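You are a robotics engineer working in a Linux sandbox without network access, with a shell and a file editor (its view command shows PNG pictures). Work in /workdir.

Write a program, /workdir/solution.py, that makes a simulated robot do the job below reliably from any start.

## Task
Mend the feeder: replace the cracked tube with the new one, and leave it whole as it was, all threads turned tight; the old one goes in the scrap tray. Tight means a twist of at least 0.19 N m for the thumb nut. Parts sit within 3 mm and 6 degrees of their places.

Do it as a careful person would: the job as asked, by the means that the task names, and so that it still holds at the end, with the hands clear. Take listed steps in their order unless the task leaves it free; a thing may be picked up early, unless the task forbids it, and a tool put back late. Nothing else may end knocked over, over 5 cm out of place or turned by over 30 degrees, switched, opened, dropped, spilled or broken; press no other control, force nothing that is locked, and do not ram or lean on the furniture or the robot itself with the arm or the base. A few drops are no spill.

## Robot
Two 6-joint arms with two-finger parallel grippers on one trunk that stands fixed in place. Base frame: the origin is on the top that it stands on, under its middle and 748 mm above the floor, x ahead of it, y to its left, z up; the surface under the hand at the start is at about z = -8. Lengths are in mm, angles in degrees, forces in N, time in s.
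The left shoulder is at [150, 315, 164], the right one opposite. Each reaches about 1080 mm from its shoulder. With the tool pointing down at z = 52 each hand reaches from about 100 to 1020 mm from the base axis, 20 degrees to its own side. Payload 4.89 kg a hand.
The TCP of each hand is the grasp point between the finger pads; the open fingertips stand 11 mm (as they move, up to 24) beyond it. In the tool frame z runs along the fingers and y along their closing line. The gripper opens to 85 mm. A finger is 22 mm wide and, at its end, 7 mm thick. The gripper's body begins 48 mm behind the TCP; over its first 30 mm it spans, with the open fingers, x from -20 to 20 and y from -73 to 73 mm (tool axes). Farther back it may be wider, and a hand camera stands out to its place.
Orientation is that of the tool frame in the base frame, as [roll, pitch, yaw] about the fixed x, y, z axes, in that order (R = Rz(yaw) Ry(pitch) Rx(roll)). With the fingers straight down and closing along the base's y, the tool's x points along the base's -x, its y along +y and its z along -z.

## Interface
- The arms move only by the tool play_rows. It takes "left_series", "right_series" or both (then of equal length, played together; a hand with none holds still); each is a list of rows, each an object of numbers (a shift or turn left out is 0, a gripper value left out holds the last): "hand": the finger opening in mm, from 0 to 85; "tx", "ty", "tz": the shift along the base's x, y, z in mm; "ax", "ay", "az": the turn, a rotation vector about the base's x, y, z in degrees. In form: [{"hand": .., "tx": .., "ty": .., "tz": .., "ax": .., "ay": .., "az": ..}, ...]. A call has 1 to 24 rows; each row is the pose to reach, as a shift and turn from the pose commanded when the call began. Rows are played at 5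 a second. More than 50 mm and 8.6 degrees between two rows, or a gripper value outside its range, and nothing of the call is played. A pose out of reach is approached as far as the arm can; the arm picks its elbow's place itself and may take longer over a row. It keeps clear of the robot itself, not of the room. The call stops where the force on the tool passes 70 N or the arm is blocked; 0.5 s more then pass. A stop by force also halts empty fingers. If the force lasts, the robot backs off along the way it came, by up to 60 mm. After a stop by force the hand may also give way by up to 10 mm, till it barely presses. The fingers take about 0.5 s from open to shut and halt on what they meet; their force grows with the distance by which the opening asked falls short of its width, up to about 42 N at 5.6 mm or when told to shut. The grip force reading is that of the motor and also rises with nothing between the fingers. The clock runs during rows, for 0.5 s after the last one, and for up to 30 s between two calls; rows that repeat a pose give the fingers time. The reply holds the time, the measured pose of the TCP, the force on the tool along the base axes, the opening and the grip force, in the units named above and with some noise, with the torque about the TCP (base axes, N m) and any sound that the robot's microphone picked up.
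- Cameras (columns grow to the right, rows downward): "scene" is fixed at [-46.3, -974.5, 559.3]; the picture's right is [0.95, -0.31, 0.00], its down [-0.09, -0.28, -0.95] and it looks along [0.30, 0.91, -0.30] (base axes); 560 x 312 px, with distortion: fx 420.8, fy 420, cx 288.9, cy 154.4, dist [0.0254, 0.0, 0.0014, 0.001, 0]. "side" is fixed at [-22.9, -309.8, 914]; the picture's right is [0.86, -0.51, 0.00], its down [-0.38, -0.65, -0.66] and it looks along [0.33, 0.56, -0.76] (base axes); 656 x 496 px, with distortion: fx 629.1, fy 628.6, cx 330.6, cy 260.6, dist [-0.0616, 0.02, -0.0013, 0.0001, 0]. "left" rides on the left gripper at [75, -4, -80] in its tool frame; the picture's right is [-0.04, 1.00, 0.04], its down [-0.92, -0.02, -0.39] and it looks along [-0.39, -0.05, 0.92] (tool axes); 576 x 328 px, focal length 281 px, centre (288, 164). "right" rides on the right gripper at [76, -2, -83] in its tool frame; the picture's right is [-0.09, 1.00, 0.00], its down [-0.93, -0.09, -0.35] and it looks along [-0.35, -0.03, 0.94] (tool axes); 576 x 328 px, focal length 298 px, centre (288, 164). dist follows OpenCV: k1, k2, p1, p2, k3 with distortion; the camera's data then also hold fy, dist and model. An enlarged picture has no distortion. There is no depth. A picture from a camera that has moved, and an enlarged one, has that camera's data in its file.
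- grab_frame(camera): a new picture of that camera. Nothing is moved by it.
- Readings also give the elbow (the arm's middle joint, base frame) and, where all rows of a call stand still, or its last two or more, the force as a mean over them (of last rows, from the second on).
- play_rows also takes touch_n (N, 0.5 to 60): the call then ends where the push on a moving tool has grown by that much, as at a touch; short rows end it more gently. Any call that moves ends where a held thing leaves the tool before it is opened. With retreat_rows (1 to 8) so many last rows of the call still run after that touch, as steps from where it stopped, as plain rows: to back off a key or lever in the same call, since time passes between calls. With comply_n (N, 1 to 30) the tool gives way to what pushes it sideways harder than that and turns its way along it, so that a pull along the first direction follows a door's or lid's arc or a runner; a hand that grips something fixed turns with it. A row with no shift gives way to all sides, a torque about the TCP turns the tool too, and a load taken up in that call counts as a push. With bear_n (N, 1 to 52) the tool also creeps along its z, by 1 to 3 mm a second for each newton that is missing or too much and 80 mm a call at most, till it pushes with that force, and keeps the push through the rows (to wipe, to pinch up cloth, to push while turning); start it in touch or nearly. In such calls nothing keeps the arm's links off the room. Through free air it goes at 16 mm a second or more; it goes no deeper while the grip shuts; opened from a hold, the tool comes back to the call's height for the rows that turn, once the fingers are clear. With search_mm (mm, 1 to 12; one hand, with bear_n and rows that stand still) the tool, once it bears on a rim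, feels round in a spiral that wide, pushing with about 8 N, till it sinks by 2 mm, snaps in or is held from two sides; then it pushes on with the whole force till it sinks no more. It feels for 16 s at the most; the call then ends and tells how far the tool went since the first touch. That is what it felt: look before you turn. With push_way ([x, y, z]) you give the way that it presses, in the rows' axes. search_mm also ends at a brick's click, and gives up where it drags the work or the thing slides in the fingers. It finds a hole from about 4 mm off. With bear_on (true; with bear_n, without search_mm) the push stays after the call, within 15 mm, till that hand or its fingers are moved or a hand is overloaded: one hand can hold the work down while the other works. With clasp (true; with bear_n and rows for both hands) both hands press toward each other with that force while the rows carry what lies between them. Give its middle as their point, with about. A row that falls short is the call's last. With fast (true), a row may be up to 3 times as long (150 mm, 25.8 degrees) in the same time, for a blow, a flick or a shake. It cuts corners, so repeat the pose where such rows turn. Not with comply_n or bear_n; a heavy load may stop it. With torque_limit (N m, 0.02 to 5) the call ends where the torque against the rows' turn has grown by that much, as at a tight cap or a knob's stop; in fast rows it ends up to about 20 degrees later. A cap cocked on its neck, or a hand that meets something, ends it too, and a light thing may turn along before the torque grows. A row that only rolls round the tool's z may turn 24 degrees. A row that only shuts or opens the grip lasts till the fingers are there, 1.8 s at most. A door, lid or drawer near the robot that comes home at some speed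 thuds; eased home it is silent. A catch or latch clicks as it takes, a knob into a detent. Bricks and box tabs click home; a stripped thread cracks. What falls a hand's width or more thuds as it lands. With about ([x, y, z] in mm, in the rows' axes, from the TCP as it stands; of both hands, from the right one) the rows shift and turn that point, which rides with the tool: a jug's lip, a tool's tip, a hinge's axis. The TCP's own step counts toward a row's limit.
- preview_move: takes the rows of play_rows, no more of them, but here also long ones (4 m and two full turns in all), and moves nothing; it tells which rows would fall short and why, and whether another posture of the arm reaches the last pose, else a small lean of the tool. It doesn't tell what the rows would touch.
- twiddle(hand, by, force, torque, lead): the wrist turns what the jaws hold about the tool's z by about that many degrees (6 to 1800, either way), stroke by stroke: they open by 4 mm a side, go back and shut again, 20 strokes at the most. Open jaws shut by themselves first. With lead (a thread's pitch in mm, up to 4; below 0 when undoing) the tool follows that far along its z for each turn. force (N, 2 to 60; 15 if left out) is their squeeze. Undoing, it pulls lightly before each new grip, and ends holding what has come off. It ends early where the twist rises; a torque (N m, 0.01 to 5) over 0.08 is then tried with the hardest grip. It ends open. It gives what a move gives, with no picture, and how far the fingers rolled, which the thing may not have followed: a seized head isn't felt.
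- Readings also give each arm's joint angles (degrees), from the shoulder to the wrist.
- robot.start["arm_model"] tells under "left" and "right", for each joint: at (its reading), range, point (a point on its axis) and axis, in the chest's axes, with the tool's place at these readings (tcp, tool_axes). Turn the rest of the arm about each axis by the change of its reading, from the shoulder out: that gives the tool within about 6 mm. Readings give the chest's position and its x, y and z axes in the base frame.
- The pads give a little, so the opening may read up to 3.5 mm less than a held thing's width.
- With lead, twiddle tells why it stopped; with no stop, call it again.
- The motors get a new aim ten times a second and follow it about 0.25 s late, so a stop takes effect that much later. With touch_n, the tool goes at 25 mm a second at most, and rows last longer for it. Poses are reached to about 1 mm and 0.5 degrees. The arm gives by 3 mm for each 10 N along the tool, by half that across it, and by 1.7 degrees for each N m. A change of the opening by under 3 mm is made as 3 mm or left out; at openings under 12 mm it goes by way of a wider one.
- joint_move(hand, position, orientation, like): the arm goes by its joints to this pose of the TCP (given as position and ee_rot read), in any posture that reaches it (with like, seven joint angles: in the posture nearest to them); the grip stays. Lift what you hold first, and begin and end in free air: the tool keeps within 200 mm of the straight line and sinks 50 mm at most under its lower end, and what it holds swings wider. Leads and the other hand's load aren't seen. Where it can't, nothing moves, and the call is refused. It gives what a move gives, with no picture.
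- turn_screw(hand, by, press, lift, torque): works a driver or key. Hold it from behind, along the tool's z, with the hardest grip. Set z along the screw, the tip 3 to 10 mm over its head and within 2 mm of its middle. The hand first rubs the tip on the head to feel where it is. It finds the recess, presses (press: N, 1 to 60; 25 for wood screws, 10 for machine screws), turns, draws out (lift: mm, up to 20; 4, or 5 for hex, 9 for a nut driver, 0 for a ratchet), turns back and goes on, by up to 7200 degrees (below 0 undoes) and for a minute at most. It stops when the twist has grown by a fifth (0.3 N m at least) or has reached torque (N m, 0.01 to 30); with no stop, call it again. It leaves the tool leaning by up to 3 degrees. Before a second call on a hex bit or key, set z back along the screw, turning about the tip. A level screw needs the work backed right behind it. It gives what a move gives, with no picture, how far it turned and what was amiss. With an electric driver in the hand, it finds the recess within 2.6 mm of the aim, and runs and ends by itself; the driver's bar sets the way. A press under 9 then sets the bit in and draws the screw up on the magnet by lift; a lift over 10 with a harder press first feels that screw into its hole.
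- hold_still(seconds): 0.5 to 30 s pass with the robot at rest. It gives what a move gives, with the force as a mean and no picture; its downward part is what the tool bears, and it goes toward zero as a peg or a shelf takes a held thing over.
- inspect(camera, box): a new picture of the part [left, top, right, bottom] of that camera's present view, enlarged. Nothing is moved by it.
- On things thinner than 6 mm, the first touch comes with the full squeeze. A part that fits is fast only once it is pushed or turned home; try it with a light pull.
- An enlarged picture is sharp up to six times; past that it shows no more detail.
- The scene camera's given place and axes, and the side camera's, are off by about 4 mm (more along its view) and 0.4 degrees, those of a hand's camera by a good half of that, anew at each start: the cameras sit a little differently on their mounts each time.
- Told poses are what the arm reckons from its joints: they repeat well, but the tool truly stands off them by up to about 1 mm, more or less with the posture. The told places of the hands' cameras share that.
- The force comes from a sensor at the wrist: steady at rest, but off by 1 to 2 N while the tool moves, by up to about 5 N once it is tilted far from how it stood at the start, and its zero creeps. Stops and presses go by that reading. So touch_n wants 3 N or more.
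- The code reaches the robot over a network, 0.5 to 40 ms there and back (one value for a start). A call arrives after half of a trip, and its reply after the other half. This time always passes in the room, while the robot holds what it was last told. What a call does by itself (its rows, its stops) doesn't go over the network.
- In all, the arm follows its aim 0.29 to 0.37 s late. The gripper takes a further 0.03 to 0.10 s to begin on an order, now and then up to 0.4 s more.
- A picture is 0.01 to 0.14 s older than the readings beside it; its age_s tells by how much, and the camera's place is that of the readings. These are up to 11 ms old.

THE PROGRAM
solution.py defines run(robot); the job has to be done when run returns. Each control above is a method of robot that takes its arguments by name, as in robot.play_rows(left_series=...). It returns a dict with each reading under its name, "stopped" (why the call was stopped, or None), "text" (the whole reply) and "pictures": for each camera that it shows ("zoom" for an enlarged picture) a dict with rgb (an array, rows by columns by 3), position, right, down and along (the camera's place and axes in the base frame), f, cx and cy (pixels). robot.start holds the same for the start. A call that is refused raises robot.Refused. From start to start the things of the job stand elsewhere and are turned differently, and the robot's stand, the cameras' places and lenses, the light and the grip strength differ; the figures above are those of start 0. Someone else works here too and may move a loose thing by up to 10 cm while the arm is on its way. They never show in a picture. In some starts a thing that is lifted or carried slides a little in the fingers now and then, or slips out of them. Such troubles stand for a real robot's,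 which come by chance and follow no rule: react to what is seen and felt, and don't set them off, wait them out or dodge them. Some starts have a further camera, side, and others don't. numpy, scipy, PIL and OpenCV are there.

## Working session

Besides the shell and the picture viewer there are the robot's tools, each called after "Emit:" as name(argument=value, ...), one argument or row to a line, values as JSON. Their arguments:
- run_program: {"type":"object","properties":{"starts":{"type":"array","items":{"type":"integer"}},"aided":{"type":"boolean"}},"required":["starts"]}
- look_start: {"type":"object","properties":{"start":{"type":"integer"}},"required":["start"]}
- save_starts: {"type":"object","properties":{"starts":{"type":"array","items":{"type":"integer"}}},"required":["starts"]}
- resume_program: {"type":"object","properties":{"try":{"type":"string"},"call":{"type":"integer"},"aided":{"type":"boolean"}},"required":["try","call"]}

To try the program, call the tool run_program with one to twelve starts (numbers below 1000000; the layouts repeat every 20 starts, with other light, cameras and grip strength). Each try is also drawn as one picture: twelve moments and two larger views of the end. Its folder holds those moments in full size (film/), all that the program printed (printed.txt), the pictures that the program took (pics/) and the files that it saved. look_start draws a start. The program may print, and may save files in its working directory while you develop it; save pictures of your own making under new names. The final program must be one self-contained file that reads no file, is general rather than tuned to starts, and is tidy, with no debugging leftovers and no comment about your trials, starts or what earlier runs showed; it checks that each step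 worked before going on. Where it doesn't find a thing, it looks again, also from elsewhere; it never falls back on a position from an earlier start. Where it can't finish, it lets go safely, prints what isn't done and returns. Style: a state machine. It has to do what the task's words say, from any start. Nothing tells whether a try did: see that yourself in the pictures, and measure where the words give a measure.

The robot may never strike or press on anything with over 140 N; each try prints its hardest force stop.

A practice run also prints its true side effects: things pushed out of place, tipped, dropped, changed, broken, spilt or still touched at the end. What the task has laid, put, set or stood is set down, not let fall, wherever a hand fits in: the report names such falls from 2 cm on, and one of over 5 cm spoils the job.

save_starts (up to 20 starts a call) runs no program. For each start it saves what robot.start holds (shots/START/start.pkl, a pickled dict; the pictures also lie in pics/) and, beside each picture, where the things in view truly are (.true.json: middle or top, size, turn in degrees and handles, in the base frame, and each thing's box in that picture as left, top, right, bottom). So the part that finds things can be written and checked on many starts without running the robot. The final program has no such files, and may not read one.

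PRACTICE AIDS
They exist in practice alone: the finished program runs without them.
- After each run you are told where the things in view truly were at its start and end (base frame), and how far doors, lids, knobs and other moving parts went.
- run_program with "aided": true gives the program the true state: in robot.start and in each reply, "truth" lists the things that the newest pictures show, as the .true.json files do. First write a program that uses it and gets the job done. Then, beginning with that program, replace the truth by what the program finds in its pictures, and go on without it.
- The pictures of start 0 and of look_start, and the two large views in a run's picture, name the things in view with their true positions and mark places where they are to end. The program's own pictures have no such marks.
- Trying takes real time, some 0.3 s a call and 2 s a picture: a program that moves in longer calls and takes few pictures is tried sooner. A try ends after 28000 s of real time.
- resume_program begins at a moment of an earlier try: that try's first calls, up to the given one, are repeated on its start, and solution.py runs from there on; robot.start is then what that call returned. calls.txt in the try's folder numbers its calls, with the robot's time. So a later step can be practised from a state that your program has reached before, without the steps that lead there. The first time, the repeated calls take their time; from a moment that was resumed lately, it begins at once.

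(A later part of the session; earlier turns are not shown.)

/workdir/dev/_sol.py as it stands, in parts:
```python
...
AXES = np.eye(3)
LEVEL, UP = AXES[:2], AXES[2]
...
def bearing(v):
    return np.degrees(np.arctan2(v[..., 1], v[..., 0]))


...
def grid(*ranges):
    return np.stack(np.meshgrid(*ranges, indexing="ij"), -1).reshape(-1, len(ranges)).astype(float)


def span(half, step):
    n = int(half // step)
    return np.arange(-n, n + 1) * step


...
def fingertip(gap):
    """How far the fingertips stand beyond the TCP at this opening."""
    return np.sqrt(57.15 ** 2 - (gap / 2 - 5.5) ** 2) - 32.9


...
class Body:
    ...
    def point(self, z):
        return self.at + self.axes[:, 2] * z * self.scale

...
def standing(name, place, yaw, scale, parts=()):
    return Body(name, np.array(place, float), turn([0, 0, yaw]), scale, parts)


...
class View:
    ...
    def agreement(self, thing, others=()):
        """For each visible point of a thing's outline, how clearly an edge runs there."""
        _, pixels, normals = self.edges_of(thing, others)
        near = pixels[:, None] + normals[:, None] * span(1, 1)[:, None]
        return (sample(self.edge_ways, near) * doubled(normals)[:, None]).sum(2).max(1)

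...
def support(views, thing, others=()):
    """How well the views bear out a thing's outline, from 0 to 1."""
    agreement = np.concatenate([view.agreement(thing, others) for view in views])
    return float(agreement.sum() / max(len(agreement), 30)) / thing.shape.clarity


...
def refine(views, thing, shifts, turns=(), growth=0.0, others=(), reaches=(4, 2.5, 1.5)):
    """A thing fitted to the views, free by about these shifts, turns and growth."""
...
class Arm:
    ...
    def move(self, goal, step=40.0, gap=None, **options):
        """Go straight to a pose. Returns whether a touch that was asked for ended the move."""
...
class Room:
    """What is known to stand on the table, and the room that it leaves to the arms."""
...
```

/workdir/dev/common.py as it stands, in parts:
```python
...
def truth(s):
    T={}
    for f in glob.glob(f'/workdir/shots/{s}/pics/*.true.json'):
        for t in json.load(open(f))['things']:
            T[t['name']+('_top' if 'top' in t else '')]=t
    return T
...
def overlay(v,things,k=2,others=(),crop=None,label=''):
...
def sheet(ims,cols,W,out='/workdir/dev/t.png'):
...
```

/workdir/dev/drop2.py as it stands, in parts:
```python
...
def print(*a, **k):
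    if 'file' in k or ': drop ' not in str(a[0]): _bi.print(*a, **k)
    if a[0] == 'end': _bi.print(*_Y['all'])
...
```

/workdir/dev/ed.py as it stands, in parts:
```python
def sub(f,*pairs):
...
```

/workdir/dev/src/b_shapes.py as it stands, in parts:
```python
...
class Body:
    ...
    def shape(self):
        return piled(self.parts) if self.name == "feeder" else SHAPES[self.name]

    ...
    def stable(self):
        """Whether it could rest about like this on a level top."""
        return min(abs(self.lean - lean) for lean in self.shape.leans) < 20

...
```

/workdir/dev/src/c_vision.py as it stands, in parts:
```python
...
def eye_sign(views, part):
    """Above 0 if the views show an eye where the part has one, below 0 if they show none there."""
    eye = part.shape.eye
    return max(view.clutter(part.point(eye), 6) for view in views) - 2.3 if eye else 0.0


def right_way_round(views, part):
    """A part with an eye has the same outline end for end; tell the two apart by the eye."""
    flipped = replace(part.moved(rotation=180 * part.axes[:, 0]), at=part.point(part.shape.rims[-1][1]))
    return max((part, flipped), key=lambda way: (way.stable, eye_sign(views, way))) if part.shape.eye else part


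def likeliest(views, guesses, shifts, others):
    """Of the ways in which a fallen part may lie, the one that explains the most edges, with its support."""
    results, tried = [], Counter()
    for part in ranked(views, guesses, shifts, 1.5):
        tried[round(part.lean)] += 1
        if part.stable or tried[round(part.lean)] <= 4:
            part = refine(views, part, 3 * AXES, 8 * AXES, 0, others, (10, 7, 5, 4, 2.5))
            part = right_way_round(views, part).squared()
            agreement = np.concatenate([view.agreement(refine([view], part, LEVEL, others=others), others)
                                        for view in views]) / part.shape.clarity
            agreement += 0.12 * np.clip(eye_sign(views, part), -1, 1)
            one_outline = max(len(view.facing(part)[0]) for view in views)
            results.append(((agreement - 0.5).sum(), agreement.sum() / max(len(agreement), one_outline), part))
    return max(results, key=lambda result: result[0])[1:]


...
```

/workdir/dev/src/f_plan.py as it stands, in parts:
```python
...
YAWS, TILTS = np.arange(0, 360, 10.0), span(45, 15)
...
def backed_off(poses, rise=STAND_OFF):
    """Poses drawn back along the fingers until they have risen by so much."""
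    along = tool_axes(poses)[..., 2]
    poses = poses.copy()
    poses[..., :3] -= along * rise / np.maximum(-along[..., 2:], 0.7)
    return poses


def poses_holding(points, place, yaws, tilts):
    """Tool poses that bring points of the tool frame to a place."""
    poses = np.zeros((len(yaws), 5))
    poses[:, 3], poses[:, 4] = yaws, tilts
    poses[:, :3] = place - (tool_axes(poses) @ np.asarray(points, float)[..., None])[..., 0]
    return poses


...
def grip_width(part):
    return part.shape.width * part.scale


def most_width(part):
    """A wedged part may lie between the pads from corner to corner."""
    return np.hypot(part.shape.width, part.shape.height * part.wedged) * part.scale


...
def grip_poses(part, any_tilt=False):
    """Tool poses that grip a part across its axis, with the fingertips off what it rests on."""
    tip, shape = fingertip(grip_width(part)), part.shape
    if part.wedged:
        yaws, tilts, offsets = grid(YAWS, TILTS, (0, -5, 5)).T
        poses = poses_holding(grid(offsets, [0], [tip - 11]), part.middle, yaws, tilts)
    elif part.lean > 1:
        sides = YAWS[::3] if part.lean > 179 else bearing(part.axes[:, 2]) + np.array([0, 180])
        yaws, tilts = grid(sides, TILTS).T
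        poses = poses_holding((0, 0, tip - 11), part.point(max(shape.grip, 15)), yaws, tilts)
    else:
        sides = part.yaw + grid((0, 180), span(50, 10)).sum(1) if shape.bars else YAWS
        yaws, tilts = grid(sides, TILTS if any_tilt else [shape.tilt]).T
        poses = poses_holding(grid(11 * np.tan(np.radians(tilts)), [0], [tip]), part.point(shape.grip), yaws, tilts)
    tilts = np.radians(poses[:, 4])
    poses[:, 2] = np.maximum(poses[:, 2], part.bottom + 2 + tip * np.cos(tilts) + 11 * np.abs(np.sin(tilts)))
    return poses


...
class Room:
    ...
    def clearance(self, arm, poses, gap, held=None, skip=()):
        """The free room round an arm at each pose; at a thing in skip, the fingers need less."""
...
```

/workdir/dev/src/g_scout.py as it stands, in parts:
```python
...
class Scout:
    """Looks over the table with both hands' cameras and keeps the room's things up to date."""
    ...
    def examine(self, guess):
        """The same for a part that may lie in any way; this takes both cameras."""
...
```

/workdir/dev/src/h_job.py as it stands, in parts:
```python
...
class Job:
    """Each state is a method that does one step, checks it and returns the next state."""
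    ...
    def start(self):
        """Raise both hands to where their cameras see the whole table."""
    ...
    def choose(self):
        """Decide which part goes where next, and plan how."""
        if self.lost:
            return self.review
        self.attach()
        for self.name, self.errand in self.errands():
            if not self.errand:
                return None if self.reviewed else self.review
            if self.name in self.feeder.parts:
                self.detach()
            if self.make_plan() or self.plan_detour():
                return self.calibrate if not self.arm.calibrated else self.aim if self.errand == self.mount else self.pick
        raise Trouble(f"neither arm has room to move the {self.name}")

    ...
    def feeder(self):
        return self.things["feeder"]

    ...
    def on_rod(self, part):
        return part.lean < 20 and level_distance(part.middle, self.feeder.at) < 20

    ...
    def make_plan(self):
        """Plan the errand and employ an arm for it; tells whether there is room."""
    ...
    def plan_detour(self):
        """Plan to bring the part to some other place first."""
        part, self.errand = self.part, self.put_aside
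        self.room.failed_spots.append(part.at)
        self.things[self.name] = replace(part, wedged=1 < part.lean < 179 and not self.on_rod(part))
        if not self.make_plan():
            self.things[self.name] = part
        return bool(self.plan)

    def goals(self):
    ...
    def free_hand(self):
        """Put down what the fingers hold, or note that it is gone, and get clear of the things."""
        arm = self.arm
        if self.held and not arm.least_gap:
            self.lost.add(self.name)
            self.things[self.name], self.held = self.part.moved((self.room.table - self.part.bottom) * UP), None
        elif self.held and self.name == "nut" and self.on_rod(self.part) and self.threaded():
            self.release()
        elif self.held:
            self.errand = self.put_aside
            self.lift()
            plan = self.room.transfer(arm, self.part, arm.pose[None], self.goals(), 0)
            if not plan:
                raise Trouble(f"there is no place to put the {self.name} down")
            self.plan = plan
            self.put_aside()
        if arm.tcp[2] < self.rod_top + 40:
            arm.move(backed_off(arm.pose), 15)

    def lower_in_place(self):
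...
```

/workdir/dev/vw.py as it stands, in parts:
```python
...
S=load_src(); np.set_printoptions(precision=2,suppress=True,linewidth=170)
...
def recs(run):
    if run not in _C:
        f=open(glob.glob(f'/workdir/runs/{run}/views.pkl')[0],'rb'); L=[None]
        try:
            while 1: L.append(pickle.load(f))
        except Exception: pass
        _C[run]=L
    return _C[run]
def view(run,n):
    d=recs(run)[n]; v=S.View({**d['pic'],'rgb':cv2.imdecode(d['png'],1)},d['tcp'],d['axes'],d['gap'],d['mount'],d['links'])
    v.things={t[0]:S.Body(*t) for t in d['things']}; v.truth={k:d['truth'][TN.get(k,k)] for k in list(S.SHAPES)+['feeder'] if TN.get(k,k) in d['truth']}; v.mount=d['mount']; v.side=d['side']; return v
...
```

```bash
cd /workdir/dev; cat src/b_shapes.py; cat nz.py
```

```text
# -------------------------------------------------------------------- shapes

@dataclass(frozen=True)
class Shape:
    """A thing at scale 1, measured along its axis from its foot."""
    radius: float       # the room that it takes
    height: float
    walls: tuple = ()   # cone frusta (lower radius, lower z, upper radius, upper z)
    panes: tuple = ()   # the same, but clear
    rims: tuple = ()    # circular edges (radius, z)
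    bars: tuple = ()    # level rods along its x (from, to, radius, z)
    lines: tuple = ()   # straight edges (from, to)
    hoops: tuple = ()   # further bulk to keep off (inner radius, outer radius, lower z, upper z)
    tint: str = ""
    clarity: float = 1.0  # how distinct its edges are in pictures
    period: int = 0     # the turn after which it looks the same; 0 if it is round
    leans: tuple = (0,)  # the leans of its axis at which it can come to rest
    reversible: bool = False  # whether it is the same upside down
    eye: float = 0.0    # height of the middle of an eye on its top
    seat: float = 0.0   # height of its foot over the table in the whole feeder
    width: float = 0.0  # diameter where it is gripped
    grip: float = 0.0   # height of the fingers' lowest point in that grip
    tilt: float = 0.0   # lean of the tool that keeps the palm off the rod


def tube_shape(height, seat, grip, clear):
    side = ((23, 0, 23, height),)
    return Shape(23.6, height, walls=() if clear else side, panes=side if clear else (),
                 rims=((23, 0), (23, height)), clarity=0.8 if clear else 1.0, leans=(0, 90), reversible=True,
                 seat=seat, width=46.6, grip=grip, tilt=45)


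def loop(*corners):
    return tuple(zip(corners, corners[1:] + corners[:1]))


def square(half, z):
    return loop((half, half, z), (-half, half, z), (-half, -half, z), (half, -half, z))


def knob(x, radius, z):
    return loop(*((x, radius * y, z + radius * up) for y, up, _ in heading(np.arange(0, 360, 36.0))))


SHAPES = {
    "dish": Shape(72.5, 170.5, walls=((71, 0, 71, 5), (25.5, 5, 25.5, 16), (2.9, 21, 2.9, 169.3)),
                  rims=((72, 20.7), (68.1, 20.7), (25.5, 16)), hoops=((0, 68, 0, 10), (68, 72.5, 0, 21)),
                  tint="green"),
    "cracked tube": tube_shape(56.2, seat=16.3, grip=25, clear=False),
    "new tube": tube_shape(56.2, seat=16.3, grip=25, clear=True),
    "collar": Shape(60, 20.4, walls=((19.9, 0, 19.9, 5.5), (25.8, 5.5, 25.8, 14.9), (19.9, 14.9, 19.9, 20.4)),
                    rims=((19.7, 0.3), (25.8, 5.5), (25.8, 14.9), (16.4, 20.4)),
                    bars=((27, 58, 2.7, 10.1), (-58, -27, 2.7, 10.1)),
                    lines=knob(59.3, 4, 10.1) + knob(-59.3, 4, 10.1),
                    tint="green", period=180, leans=(0, 90), reversible=True,
                    seat=66.6, width=51.6, grip=3, tilt=45),
    "short tube": tube_shape(39.2, seat=81.5, grip=12, clear=True),
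    "ring": Shape(26, 13, walls=((19.9, 0, 19.9, 5.6), (25.9, 5.6, 25.9, 13)),
                  rims=((25.9, 5.6), (25.9, 13), (16.4, 13), (7, 13), (19.7, 0), (16.4, 0), (7, 0)),
                  leans=(0, 90, 180), seat=115.2, width=51.6, grip=3.5),
    "roof": Shape(52, 38.9, walls=((52, 0, 52, 2.1), (52, 2.1, 11.9, 21.5), (11.9, 21.5, 11.9, 38.4)),
                  rims=((52, 0.2), (52, 2.1), (11.9, 21.5), (11.8, 38.3), (3.3, 38.8)),
                  tint="green", leans=(0, 137), seat=120.8, width=23.8, grip=24),
    "nut": Shape(12, 28, walls=((12, 0, 12, 14),), rims=((11.95, 0), (11.95, 14)),
                 hoops=((0, 8, 14, 28),), leans=(0, 90, 127), eye=22, seat=159.7, width=24, grip=3.5),
    "tray": Shape(80, 27, lines=square(61, 27) + square(57, 27),
                  hoops=((0, 63, 0, 4), (50, 63, 0, 32)), tint="dark", clarity=0.85, period=90),
    "leaflet": Shape(210, 262, tint="pale",
                     lines=loop((0, 207, 2), (0, -207, 2), (147, -207, 262), (147, 207, 262))),
}
FOUND_ORDER = ("dish", "cracked tube", "collar", "short tube", "ring", "roof", "nut")
MENDED_ORDER = ("dish", "new tube", "collar", "short tube", "ring", "roof", "nut")


@lru_cache(maxsize=None)
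def piled(names):
    """The shape of these parts of the feeder, each at its seat."""
    parts = [SHAPES[name] for name in names]
    heights = {"walls": (0, 1, 0, 1), "panes": (0, 1, 0, 1), "rims": (0, 1),
               "bars": (0, 0, 0, 1), "hoops": (0, 0, 1, 1)}
    fields = {field: tuple(tuple(np.add(item, np.multiply(where, part.seat)))
                           for part in parts for item in getattr(part, field))
              for field, where in heights.items()}
    return Shape(SHAPES["dish"].radius, max((part.seat + part.height for part in parts), default=0),
                 tint="green", **fields)


@dataclass(frozen=True, eq=False)
class Body:
    """A thing with its foot's place, its axes (as columns) and its scale."""
    name: str
    at: np.ndarray
    axes: np.ndarray
    scale: float
    parts: tuple = ()     # what the feeder consists of at present
    wedged: bool = False  # whether it lies where it has to be gripped in any way that fits

    @property
    def shape(self):
        return piled(self.parts) if self.name == "feeder" else SHAPES[self.name]

    @property
    def yaw(self):
        return bearing(self.axes[:, 0])

    @property
    def middle(self):
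        return self.point(self.shape.height / 2)

    @property
    def lean(self):
        return np.degrees(np.arccos(np.clip(self.axes[2, 2], -1, 1)))

    @property
    def stable(self):
        """Whether it could rest about like this on a level top."""
        return min(abs(self.lean - lean) for lean in self.shape.leans) < 20

    @property
    def bottom(self):
        """The height of its lowest point."""
        return min(self.point(z)[2] - r * self.scale * np.sin(np.radians(self.lean)) for r, z in self.shape.rims)

    def point(self, z):
        return self.at + self.axes[:, 2] * z * self.scale

    def place(self, local):
        return self.at + self.scale * local @ self.axes.T

    def local(self, points):
        return (points - self.at) @ self.axes / self.scale

    def seat_of(self, name):
        """A part as it stands at its seat in this feeder."""
        return Body(name, self.point(SHAPES[name].seat), self.axes, self.scale)

    def moved(self, shift=(0, 0, 0), rotation=(0, 0, 0)):
        """The body shifted, and turned about its middle."""
        spin = turn(rotation)
        return replace(self, at=self.middle + spin @ (self.at - self.middle) + shift,
                       axes=spin @ self.axes)

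    def squared(self):
        """The same body, counted the right way up if it is reversible, and plumb if it nearly is."""
        body = self.moved(rotation=180 * self.axes[:, 0]) if self.shape.reversible and self.lean > 90 else self
        if 7 < body.lean < 173:
            return body
        return body.moved(rotation=np.degrees(np.cross(body.axes[:, 2], UP * np.sign(body.axes[2, 2]))))

    def seen_from(self, origin, axes):
        """The body in the frame that has this origin and these axes."""
        return replace(self, at=(self.at - origin) @ axes, axes=axes.T @ self.axes)

    def riding_on(self, origin, axes):
        return replace(self, at=origin + axes @ self.at, axes=axes @ self.axes)

    def hull(self, margin=0.0):
        """Points round it, with a margin."""
        ring = (self.shape.radius + margin) * heading(np.arange(0, 360, 30.0))
        return self.place(np.r_[ring - margin / 2 * UP, ring + (self.shape.height + margin / 2) * UP])

    def balls(self):
        """Small balls (x, y, z, radius) over its outermost edges."""
        local = [(r - 3) * heading(np.arange(0, 360, 30.0)) + np.clip(z, 3, self.shape.height - 3) * UP
                 for wall in self.shape.walls + self.shape.panes for r, z in (wall[:2], wall[2:])]
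        local += [np.linspace((x0, 0, z), (x1, 0, z), 4) for x0, x1, _, z in self.shape.bars]
        points = self.place(np.concatenate(local))
        return np.c_[points, np.full(len(points), 4.0)]

    def distance(self, points):
        x, y, z = np.moveaxis(self.local(points), -1, 0)
        if self.name == "leaflet":
            beyond = np.array([0.49 * z - 0.87 * x, np.abs(y) - 210, z - self.shape.height])
            return self.scale * np.linalg.norm(np.maximum(beyond, 0), axis=0) - 8
        r = np.maximum(np.abs(x), np.abs(y)) if self.name == "tray" else np.hypot(x, y)
        hoops = [(0, max(r0, r1), z0, z1) for r0, z0, r1, z1 in self.shape.walls + self.shape.panes]
        hoops += self.shape.hoops
        gaps = [np.hypot(r - np.clip(r, r0, r1), z - np.clip(z, z0, z1)) for r0, r1, z0, z1 in hoops]
        gaps += [np.hypot(x - np.clip(x, x0, x1), np.hypot(y, z - z0)) - r0 - 1.5
                 for x0, x1, r0, z0 in self.shape.bars]
        return self.scale * np.min(gaps, 0)

    def outline(self, eye, step):
        """Points and tangents, in its own frame, of the edges that it shows to an eye."""
        eye = self.local(eye)
        pieces = [line(np.array(a), np.array(b), step) for a, b in self.shape.lines]
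        for r, z in self.shape.rims:
            angles = np.linspace(0, 360, int(np.clip(2 * np.pi * r / step, 10, 96)), endpoint=False)
            pieces.append((r * heading(angles) + z * UP, heading(angles + 90)))
        for r0, z0, r1, z1 in self.shape.walls + self.shape.panes:
            cosine = (r0 + (r1 - r0) * (eye[2] - z0) / (z1 - z0)) / max(np.hypot(*eye[:2]), 1e-6)
            if abs(cosine) < 1 and z1 - z0 > 6:
                for side in (-1, 1):
                    out = heading(bearing(eye) + side * np.degrees(np.arccos(cosine)))
                    pieces.append(line(r0 * out + z0 * UP, r1 * out + z1 * UP, step))
        for x0, x1, r, z in self.shape.bars:
            out = r * unit(np.cross([1, 0, 0], eye - z * UP))
            pieces += [line(side * out + [x0, 0, z], side * out + [x1, 0, z], step) for side in (-1, 1)]
        return [np.concatenate(column) for column in zip(*pieces)]

    def hides(self, points, eye):
        hidden = np.zeros(len(points), bool)
        start = self.local(points)
        ray = self.local(eye) - start
        for r0, z0, r1, z1 in self.shape.walls:
            hidden |= crosses_frustum(start, ray, r0 - 0.4, z0 + 0.2, r1 - 0.4, z1 - 0.2)
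        for x0, x1, r, z in self.shape.bars:
            hidden |= crosses_frustum((start - z * UP)[:, ::-1], ray[:, ::-1], r - 0.4, x0, r - 0.4, x1)
        return hidden


def standing(name, place, yaw, scale, parts=()):
    return Body(name, np.array(place, float), turn([0, 0, yaw]), scale, parts)


def resting(name, table, scale, leans):
    """The ways in which a part can rest on the table, with its middle over the origin."""
    shape, ways = SHAPES[name], []
    for lean in leans:
        for yaw in np.arange(0, 360, 20) if lean % 180 else span(shape.period / 2, 10):
            part = standing(name, (0, 0, 0), 0, scale).moved(rotation=(lean, 0, 0)).moved(rotation=yaw * UP)
            ways.append(part.moved((table - part.bottom) * UP))
    return ways


def line(a, b, step):
    n = int(np.clip(np.linalg.norm(b - a) / step, 2, 40))
    return a + np.outer((np.arange(n) + 0.5) / n, b - a), np.tile(unit(b - a), (n, 1))


def crosses_frustum(start, ray, r0, z0, r1, z1):
    """Which of the segments start .. start + ray pass through a frustum on the z axis."""
    rise = np.where(np.abs(ray[:, 2]) < 1e-6, 1e-6, ray[:, 2])
    first, last = np.clip(np.sort([(z0 - start[:, 2]) / rise, (z1 - start[:, 2]) / rise], 0), 0, 1)
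    slope = (r1 - r0) / (z1 - z0)
    radius, growth = r0 + slope * (start[:, 2] - z0), slope * rise
    a = (ray[:, :2] ** 2).sum(1) - growth ** 2
    b = (ray[:, :2] * start[:, :2]).sum(1) - radius * growth
    c = (start[:, :2] ** 2).sum(1) - radius ** 2
    t = np.array([first, last, np.clip(-b / np.maximum(a, 1e-9), first, last)])
    return (last > first) & ((a * t * t + 2 * b * t + c).min(0) < 0)


# replay examine on recorded views
from vw import *
import vw,time
O=pickle.load(open('nx0.pkl','rb'))+pickle.load(open('nx1.pkl','rb')); R=[]; IM=[]
class Rb: pass
def scout(vs):
    room=S.Room([0,1]); room.things.update(vs[0].things); room.table=room.things['feeder'].at[2]; sc=S.Scout(room); sc.view=lambda arm,p=None:vs[arm]; return sc
for o in O:
    vs=[view(o['run'],o['n']-1),view(o['run'],o['n'])]; sc=scout(vs)
    s,p=sc.examine(S.standing('nut',o['mid'],0,sc.things['feeder'].scale))
    if o['true']:
        e=p.middle-o['tr']['centre']
        if s<0.68 or np.abs(e).max()>4.5 or abs(p.lean-o['tr']['tilt'])>8: print('T',o['run'][-1],o['n'],round(s,2),e,round(p.lean),o['tr']['tilt'])
    else: R.append(s)
    if (s<0.64 or np.abs(e).max()>4.5) if o['true'] else s>0.55:
        for v in vs: v.rgb=v.rgb*(0.6+0.4*v.free[...,None]); IM.append(overlay(v,[p],1,crop=45,label=f"{o['run'][-1]}/{o['n']} {o['true']} {s:.2f} l{p.lean:.0f}"))
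print(np.sort(R)[-8:]); sheet(IM,8,170)
```

```bash
cd /workdir/dev; cat vw.py; cat > ny2.py <<'E'
from vw import *
def scout(vs):
    room=S.Room([0,1]); room.things.update(vs[0].things); room.table=room.things['feeder'].at[2]; sc=S.Scout(room); sc.view=lambda arm,p=None:vs[arm]; return sc
IM=[]
for run,n in (('025_start6',86),('025_start1',92)):
    vs=[view(run,n-1),view(run,n)]; sc=scout(vs); tr=vs[1].truth['thumb nut']
    s,p=sc.examine(S.standing('nut',np.array(tr['centre'])-[0,0,14],0,sc.things['feeder'].scale))
    up=S.standing('nut',np.r_[tr['centre'][:2],sc.room.table],0,p.scale)
    others=sc.room.others('nut')
    up=S.refine(vs,up,3*S.AXES,(),0,others,(10,7,5,4,2.5))
    print(run,s,p.lean,S.support(vs,p,others),S.support(vs,up,others),[len(v.agreement(p,others)) for v in vs],[len(v.agreement(up,others)) for v in vs], up.middle-tr['centre'])
    for v in vs:
        IM.append(overlay(v,[p],1,crop=45,label='fit')); IM.append(overlay(v,[up],1,crop=45,label='up'))
sheet(IM,4,250)
E
python3 ny2.py
```

```text
from common import *
S=load_src(); np.set_printoptions(precision=2,suppress=True,linewidth=170)
TN={'feeder':'feeder dish','dish':'feeder dish','collar':'perch collar','ring':'top ring','roof':'feeder roof','nut':'thumb nut','tray':'scrap tray'}
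_C={}
def recs(run):
    if run not in _C:
        f=open(glob.glob(f'/workdir/runs/{run}/views.pkl')[0],'rb'); L=[None]
        try:
            while 1: L.append(pickle.load(f))
        except Exception: pass
        _C[run]=L
    return _C[run]
def view(run,n):
    d=recs(run)[n]; v=S.View({**d['pic'],'rgb':cv2.imdecode(d['png'],1)},d['tcp'],d['axes'],d['gap'],d['mount'],d['links'])
    v.things={t[0]:S.Body(*t) for t in d['things']}; v.truth={k:d['truth'][TN.get(k,k)] for k in list(S.SHAPES)+['feeder'] if TN.get(k,k) in d['truth']}; v.mount=d['mount']; v.side=d['side']; return v
if __name__=='__main__':
    cols,W=int(sys.argv[1]),int(sys.argv[2]); ims=[]
    for a in sys.argv[3:]:
        if 'start' in a: run=a; continue
        v=view(run,int(a.rstrip('p'))); ims.append(overlay(v,[] if a.endswith('p') else [t for t in v.things.values()],2,label=f'{run[4:]} v{a}'))
    sheet(ims,cols,W)Traceback (most recent call last):
  File "/workdir/dev/ny2.py", line 6, in <module>
    vs=[view(run,n-1),view(run,n)]; sc=scout(vs); tr=vs[1].truth['thumb nut']
                                                     ~~~~~~~~~~~^^^^^^^^^^^^^
KeyError: 'thumb nut'
```

View /workdir/dev/t.png

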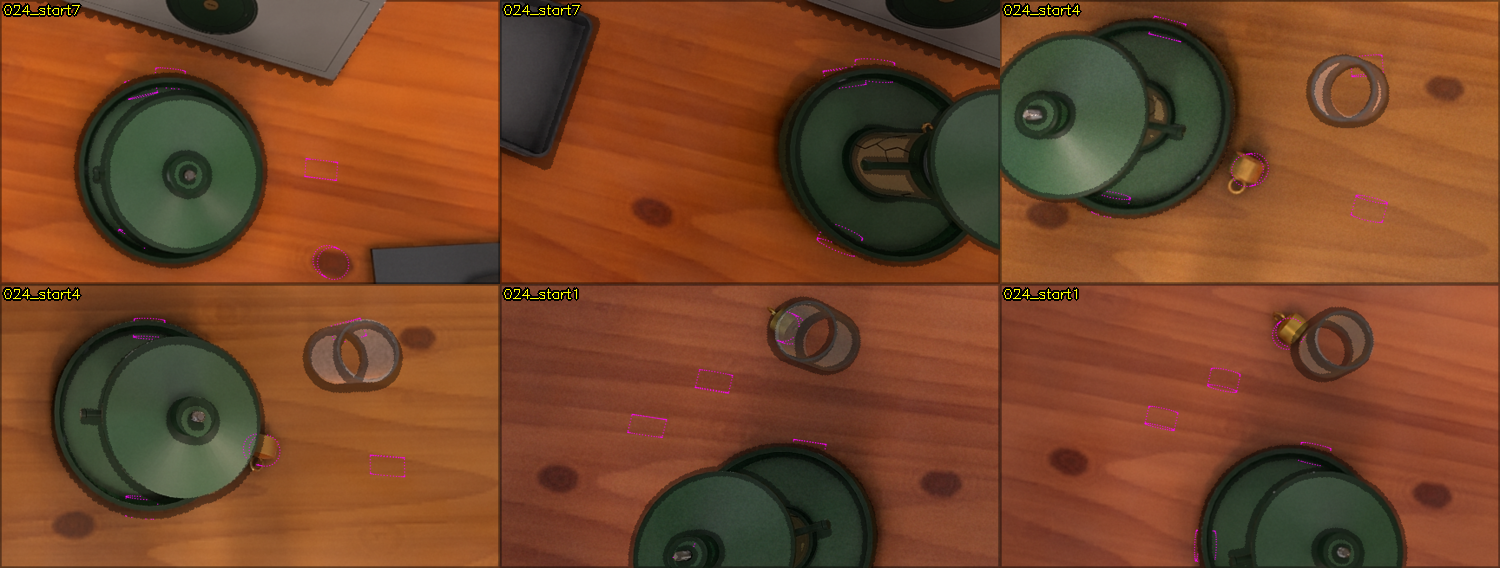

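```bash
cd /workdir/dev; sed -i "s/truth\['thumb nut'\]/truth['nut']/" ny2.py; python3 ny2.py
```

```text
025_start6 0.8937396205610927 14.809550635212812 0.8057216673991835 0.8377096058689071 [102, 89] [86, 86] [ 1.06 -1.25 -0.5 ]
025_start1 0.9394191147961821 0.0002673116066498596 0.8871938379541102 0.897106354724684 [81, 85] [80, 83] [-0.2  -0.41  0.89]
```

View /workdir/dev/t.png

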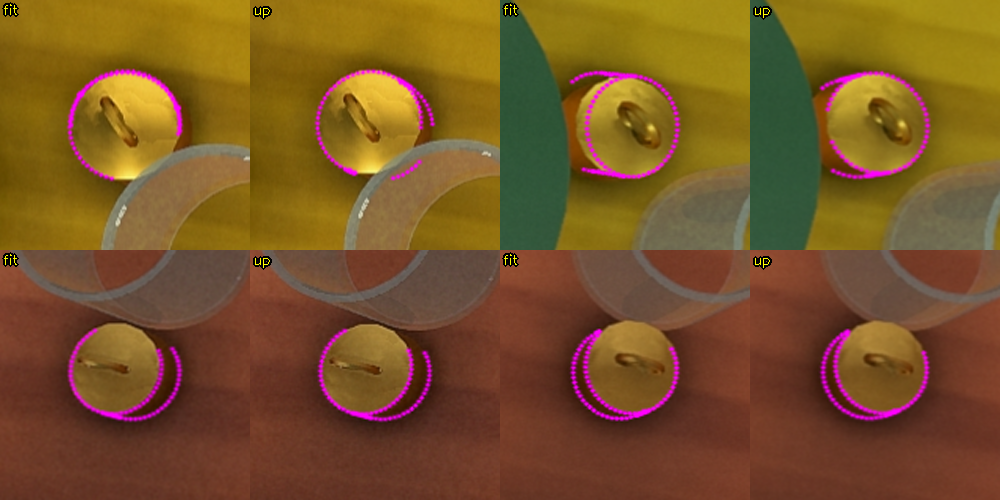

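```bash
cd /workdir/dev; cat ed.py; cat mc.py; for s in 2 7 4; do grep -E "found nut" ../runs/025_start$s/log.txt | tail -1; grep -E "exam" ../runs/025_start$s/log.txt | tail -1; done
```

```text
def sub(f,*pairs):
    p='/workdir/dev/'+f; s=open(p).read()
    for a,b in zip(pairs[::2],pairs[1::2]):
        if isinstance(a,tuple):
            assert s.count(a[0])==1,(s.count(a[0]),a[0]); i=s.index(a[0]); j=s.index(a[1],i+len(a[0])); s=s[:i]+b+s[j:]
        else:
            assert s.count(a)==1,(s.count(a),a); s=s.replace(a,b)
    open(p,'w').write(s)
# mc.py NAME FROM TO : planner test for a part lying at a random place
import sys
name,a,b=sys.argv[1],int(sys.argv[2]),int(sys.argv[3])
src=open('mock.py').read().split("W='w' in")[0]; exec(src)
W=False; JIT=0; V=b-a==1
class Done(Exception): pass
sd=S.Job.set_down
def set_down(j,place):
    rel=j.release; keep=[]
    j.release=lambda:(keep.append(j.part),rel())
    sd(j,place); del j.release
    if j.name==name and R.dropped:
        p=keep[0]; R.note.append(f'[{p.lean:.0f}]')
        if p.lean<45 or j.errand==j.scrap: raise Done
        p=S.Body(name,p.at,p.axes,p.scale); j.things[name]=p.moved((j.room.table-p.bottom)*S.UP)
S.Job.set_down=set_down
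S.Scout.find_again=lambda s,n:setattr(s.room,"depth",max(s.room.depth,s.things[n].at[0]+70)); S.Job.found_on_rod=lambda j,n:False
lf=S.Job.lift
def lift(j):
    r=lf(j)
    if j.name!=name or R.dropped: return r
    R.dropped=True; j.release(); room=j.room; f=j.feeder
    while 1:
        p=S.resting(name,0,f.scale,[127 if name=="nut" and s%4==0 else 90])[0].moved(rotation=rng.uniform(0,360)*S.UP)
        spot=f.at+rng.uniform(40,220)*S.heading(np.array(rng.uniform(0,360))); spot[2]=room.ground(spot); p=p.moved(spot)
        B=p.balls()
        if (np.min([t.distance(B[:,:3]) for t in room.others(name)],0)).min()>2 and room.bareness(p.middle[None],[name],20)[0]>6: break
    j.things[name]=p; R.p=p; j.lost.add(name); R.note=[]; R.t=0
    R.info=f"r{S.level_distance(p.middle,f.at)/f.scale:.0f} at{p.middle[:2]} ax{S.bearing(p.axes[:,2]):.0f} "+' '.join(f'{t.name[:3]}{t.distance(p.middle):.0f}' for t in room.others(name) if t.distance(p.middle)<60)
    return j.choose
S.Job.lift=lift; draw=lambda j:None
def why2(j):
    room=j.room; out=[]
    for be in (False,True):
        part=S.replace(j.things[name],wedged=be); best=[]
        for arm in j.arms:
            P=arm.unwound(S.grip_poses(part)); c=room.room_to_handle(arm,part,P,-100); i=c.argmax(); best.append((c[i],arm,P[i:i+1]))
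        c,arm,P=max(best,key=lambda b:b[0]); w=[]
        lift=np.maximum(j.rod_top+60-P[:,2:3],70)*[0,0,1,0,0]
        for k,st in enumerate((P,S.backed_off(P),P+lift,S.backed_off(P,35),P+lift/2)):
            H=S.carried(S.gripper_balls(S.opening(part)),st)[0]
            for t in room.others(name):
                d=t.distance(H[:,:3])-H[:,3]; w.append((d.min(),f'st{k} {t.name[:4]} ball{d.argmin()}'))
            g=room.gaps(H,[name]); w.append((g.min()+.01,f'st{k} any ball{g.argmin()}'))
            for q,x in terms(room,arm,st,S.opening(part),[name]).items():
                if q in 'jmos': w.append((x[0]+3,f'st{k} {q}'))
        out.append(f'{c:.0f} t{P[0,4]:.0f} ({min(w)[0]:.1f} {min(w)[1]})')
    R.why=' | '.join(out)
rt=S.Room.route
def route(room,arm,goal,gap,held=None):
    try: return rt(room,arm,goal,gap,held)
    except S.Trouble:
        for e in (arm.pose,goal):
            P=np.array([S.raised(e,h) for h in range(0,200,15)]); print(e,gap,room.clearance(arm,P,gap,held)); print({k:round(x.min()) for k,x in terms(room,arm,P,gap,[]).items()})
            P=np.array([S.backed_off(e,h) for h in range(0,120,15)]); print(' back',room.clearance(arm,P,gap,held))
        raise
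S.Room.route=route
sc1=S.Job.scrap
def scrap(j): r=sc1(j); why2(j); return r
S.Job.scrap=scrap
for s in ([int(x) for x in sys.argv[4:]] or range(a,b)):
    rng=np.random.default_rng(s); R=Rb(); R.start=start(s%20); R.T=truth(s%20); R.t=0; R.note=[]; R.plans=[]; t=time.time(); R.yaw=rng.uniform(0,180); R.dropped=False
    J=j=S.Job(R); S.print=lambda *a:R.note.append(str(a[0])[:30])
    try: j.run(); res='FAIL'
    except Done: res='ok'
    print(res,s,R.info,getattr(R,'why','') if res=='FAIL' else '','sim',round(R.t),'cpu',round(time.time()-t),' '.join(n for n in R.note if '-' not in n),flush=True)
  found nut mid [233.7 241.4  12. ] lean 0.0 yaw -0 1.005 TRUE [233.0, 242.0, 12.0] yaw -75.0 tilt 0
  exam v61 1.03 nut mid [233.7 241.4  12. ] lean 0.0 yaw -0 TRUE [233.0, 242.0, 12.0] yaw -75.0 tilt 0
  found nut mid [ 316.7 -210.7    9. ] lean 0.0 yaw -159 1.019 TRUE [316.0, -211.0, 8.0] yaw 23.0 tilt 0
  exam v342 1.01 nut mid [ 316.7 -210.7    9. ] lean 0.0 yaw -159 TRUE [316.0, -211.0, 8.0] yaw 23.0 tilt 0
  found nut mid [156.4  38.9  13.9] lean 87.2 yaw -132 1.091 TRUE [154.0, 36.0, 12.0] yaw 48.0 tilt 87
  exam v65 0.00 nut mid [164.8 123.8  13.2] lean 89.9 yaw 59 TRUE [154.0, 36.0, 12.0] yaw 48.0 tilt 87
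```

```bash
cd /workdir/dev; python3 - <<'E'
from ed import sub
sub('src/b_shapes.py',
('    @property\n    def stable(self):','    @property\n    def bottom'),
'''    @property
    def tipped(self):
        """How far it is from a lean at which it could rest on a level top."""
        return min(abs(self.lean - lean) for lean in self.shape.leans)

''')
sub('src/c_vision.py',
'(way.stable, eye_sign(views, way))','(way.tipped < 20, eye_sign(views, way))',
'''        if part.stable or tried[round(part.lean)] <= 4:
            part = refine(views, part, 3 * AXES, 8 * AXES, 0, others, (10, 7, 5, 4, 2.5))
''','''        if part.tipped < 20 or tried[round(part.lean)] <= 4:
            turns = 8 * AXES if 1 < part.lean < 179 else [8 * UP]
            part = refine(views, part, 3 * AXES, turns, 0, others, (10, 7, 5, 4, 2.5))
''',
'''            results.append(((agreement - 0.5).sum(), agreement.sum() / max(len(agreement), one_outline), part))
''','''            merit = (agreement - (0.5 if part.tipped < 8 else 0.58)).sum()
            results.append((merit, agreement.sum() / max(len(agreement), one_outline), part))
''')
E
grep -n "stable" src/*.py; python3 ny2.py; time python3 nz.py
cat > ny3.py <<'E'
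from vw import *
IM=[]
for run,n in (('025_start2',61),('025_start7',342),('025_start0',len(recs('025_start0'))-1)):
    for k in (n-2,n):
        v=view(run,k); IM.append(overlay(v,[],1,label=f'{run} {k}'))
    print(run,[(t.name,t.at.round()) for t in v.things.values()], v.things['feeder'].parts)
sheet(IM,2,500)
E
python3 ny3.py
```

```text
025_start6 0.9216109700734627 0.0 0.8420315869155636 0.8377096058689071 [86, 86] [86, 86] [ 1.06 -1.25 -0.5 ]
025_start1 0.9385548467447679 0.0 0.8870949810010941 0.897106354724684 [81, 85] [80, 83] [-0.2  -0.41  0.89]
T 1 132 0.58 [ 0.03 -1.05  0.67] 93 90
[0.4  0.41 0.41 0.43 0.44 0.51 0.51 0.53]
025_start2 [('feeder', array([189.,  71.,  -2.])), ('leaflet', array([403., -71.,  -2.])), ('tray', array([236., 321.,  -2.])), ('new tube', array([  96., -111.,   -2.])), ('nut', array([274., 169.,   0.]))] ('dish', 'cracked tube', 'collar', 'short tube', 'ring', 'roof')
025_start7 [('feeder', array([ 235., -165.,   -5.])), ('leaflet', array([371., -94.,  -5.])), ('tray', array([305., 131.,  -5.])), ('new tube', array([  19., -226.,   -5.])), ('roof', array([235.,   0.,  -5.])), ('ring', array([ 110., -124.,   -5.])), ('short tube', array([ 110., -200.,   -5.])), ('collar', array([113., 222.,  -5.])), ('nut', array([ 310., -229.,    7.]))] ('dish', 'cracked tube')
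025_start0 [('feeder', array([209., 157.,  -8.])), ('leaflet', array([394.,  28.,  -8.])), ('tray', array([236., 368.,  -8.])), ('new tube', array([306., -19.,  -8.])), ('nut', array([150., 329.,  -2.]))] ('dish', 'cracked tube', 'collar', 'short tube', 'ring', 'roof')
real	3m3.567s
user	2m58.728s
sys	0m0.492s
```

View /workdir/dev/t.png

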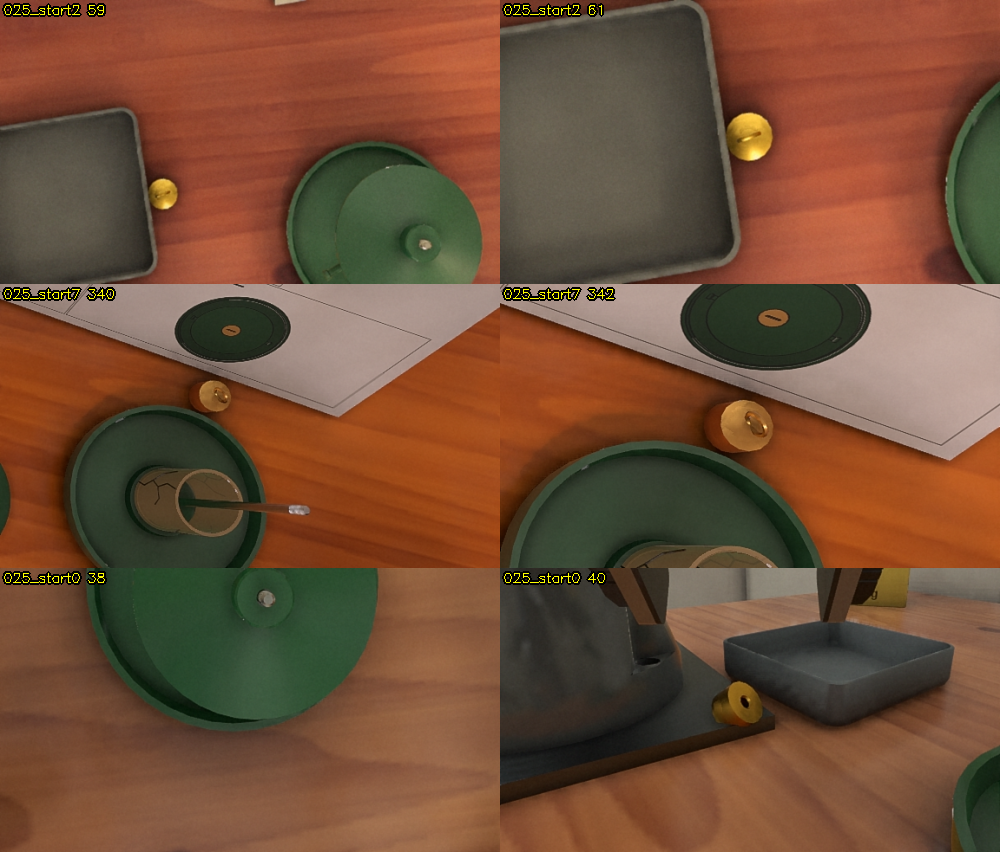

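```bash
cd /workdir/dev; python3 - <<'E'
from ed import sub
sub('src/f_plan.py',
('    tip, shape = fingertip(grip_width(part)), part.shape\n','    tilts = np.radians(poses[:, 4])'),
'''    tip, shape = fingertip(grip_width(part)), part.shape
    offsets = (0, -5, 5) if part.wedged else (0,)
    if part.lean > 1:
        sides = YAWS if part.wedged or part.lean > 179 else bearing(part.axes[:, 2]) + np.array([0, 180])
        yaws, tilts, offsets = grid(sides, TILTS, offsets).T
        place = part.middle if part.wedged else part.point(max(shape.grip, 15))
        poses = poses_holding(grid(offsets, [0], [tip - 11]), place, yaws, tilts)
    else:
        sides = part.yaw + grid((0, 180), span(50, 10)).sum(1) if shape.bars else YAWS
        yaws, tilts, offsets = grid(sides, TILTS if any_tilt else [shape.tilt], offsets).T
        tips = grid(offsets + 11 * np.tan(np.radians(tilts)), [0], [tip])
        poses = poses_holding(tips, part.point(shape.grip), yaws, tilts)
''',
'''    """A wedged part may lie between the pads from corner to corner."""
    return np.hypot(part.shape.width, part.shape.height * part.wedged) * part.scale
''','''    """A part that lies wedged may come between the pads from corner to corner."""
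    return np.hypot(part.shape.width, part.shape.height * (part.wedged and part.lean > 1)) * part.scale
''')
sub('src/h_job.py',
'''        self.things[self.name] = replace(part, wedged=1 < part.lean < 179 and not self.on_rod(part))
        if not self.make_plan():
            self.things[self.name] = part
        return bool(self.plan)
''','''        for wedged in (False, True) if part.lean < 179 and not self.on_rod(part) else (False,):
            self.things[self.name] = replace(part, wedged=wedged)
            if self.make_plan():
                return True
        self.things[self.name] = part
        return False
''',
'''            arm.move(backed_off(arm.pose), 15)
''','''            retreats = np.linspace(backed_off(arm.pose), arm.pose, 5, endpoint=False)
            arm.move(retreats[np.minimum(self.room.clearance(arm, retreats, arm.gap), 8).argmax()], 15)
''',
'''                return self.calibrate if not self.arm.calibrated else self.aim if self.errand == self.mount else self.pick
''','''                first = self.aim if self.errand == self.mount else self.pick
                return first if self.arm.calibrated else self.calibrate
''')
E
cat > ny4.py <<'E'
from vw import *
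import time
for run,n,at,s0 in (('025_start2',61,(233.7,241.4),2),('025_start7',342,(316.7,-210.7),7)):
    v=view(run,n)
    class R: start=start(s0); Refused=Exception
    j=S.Job(R); j.things.update(v.things); j.room.table=j.feeder.at[2]; j.arm=j.arms[0]; j.employ=lambda a:print(a.side)
    j.things['nut']=S.standing('nut',(*at,j.room.table),0,j.feeder.scale); j.name='nut'; j.errand=j.put_aside
    t=time.time(); print(run,j.make_plan(),j.plan_detour(),j.plan,j.part.wedged,time.time()-t)
E
python3 ny4.py
```

```text
025_start2 False False None False 1.7188668251037598
025_start7 False False None False 1.7695269584655762
```

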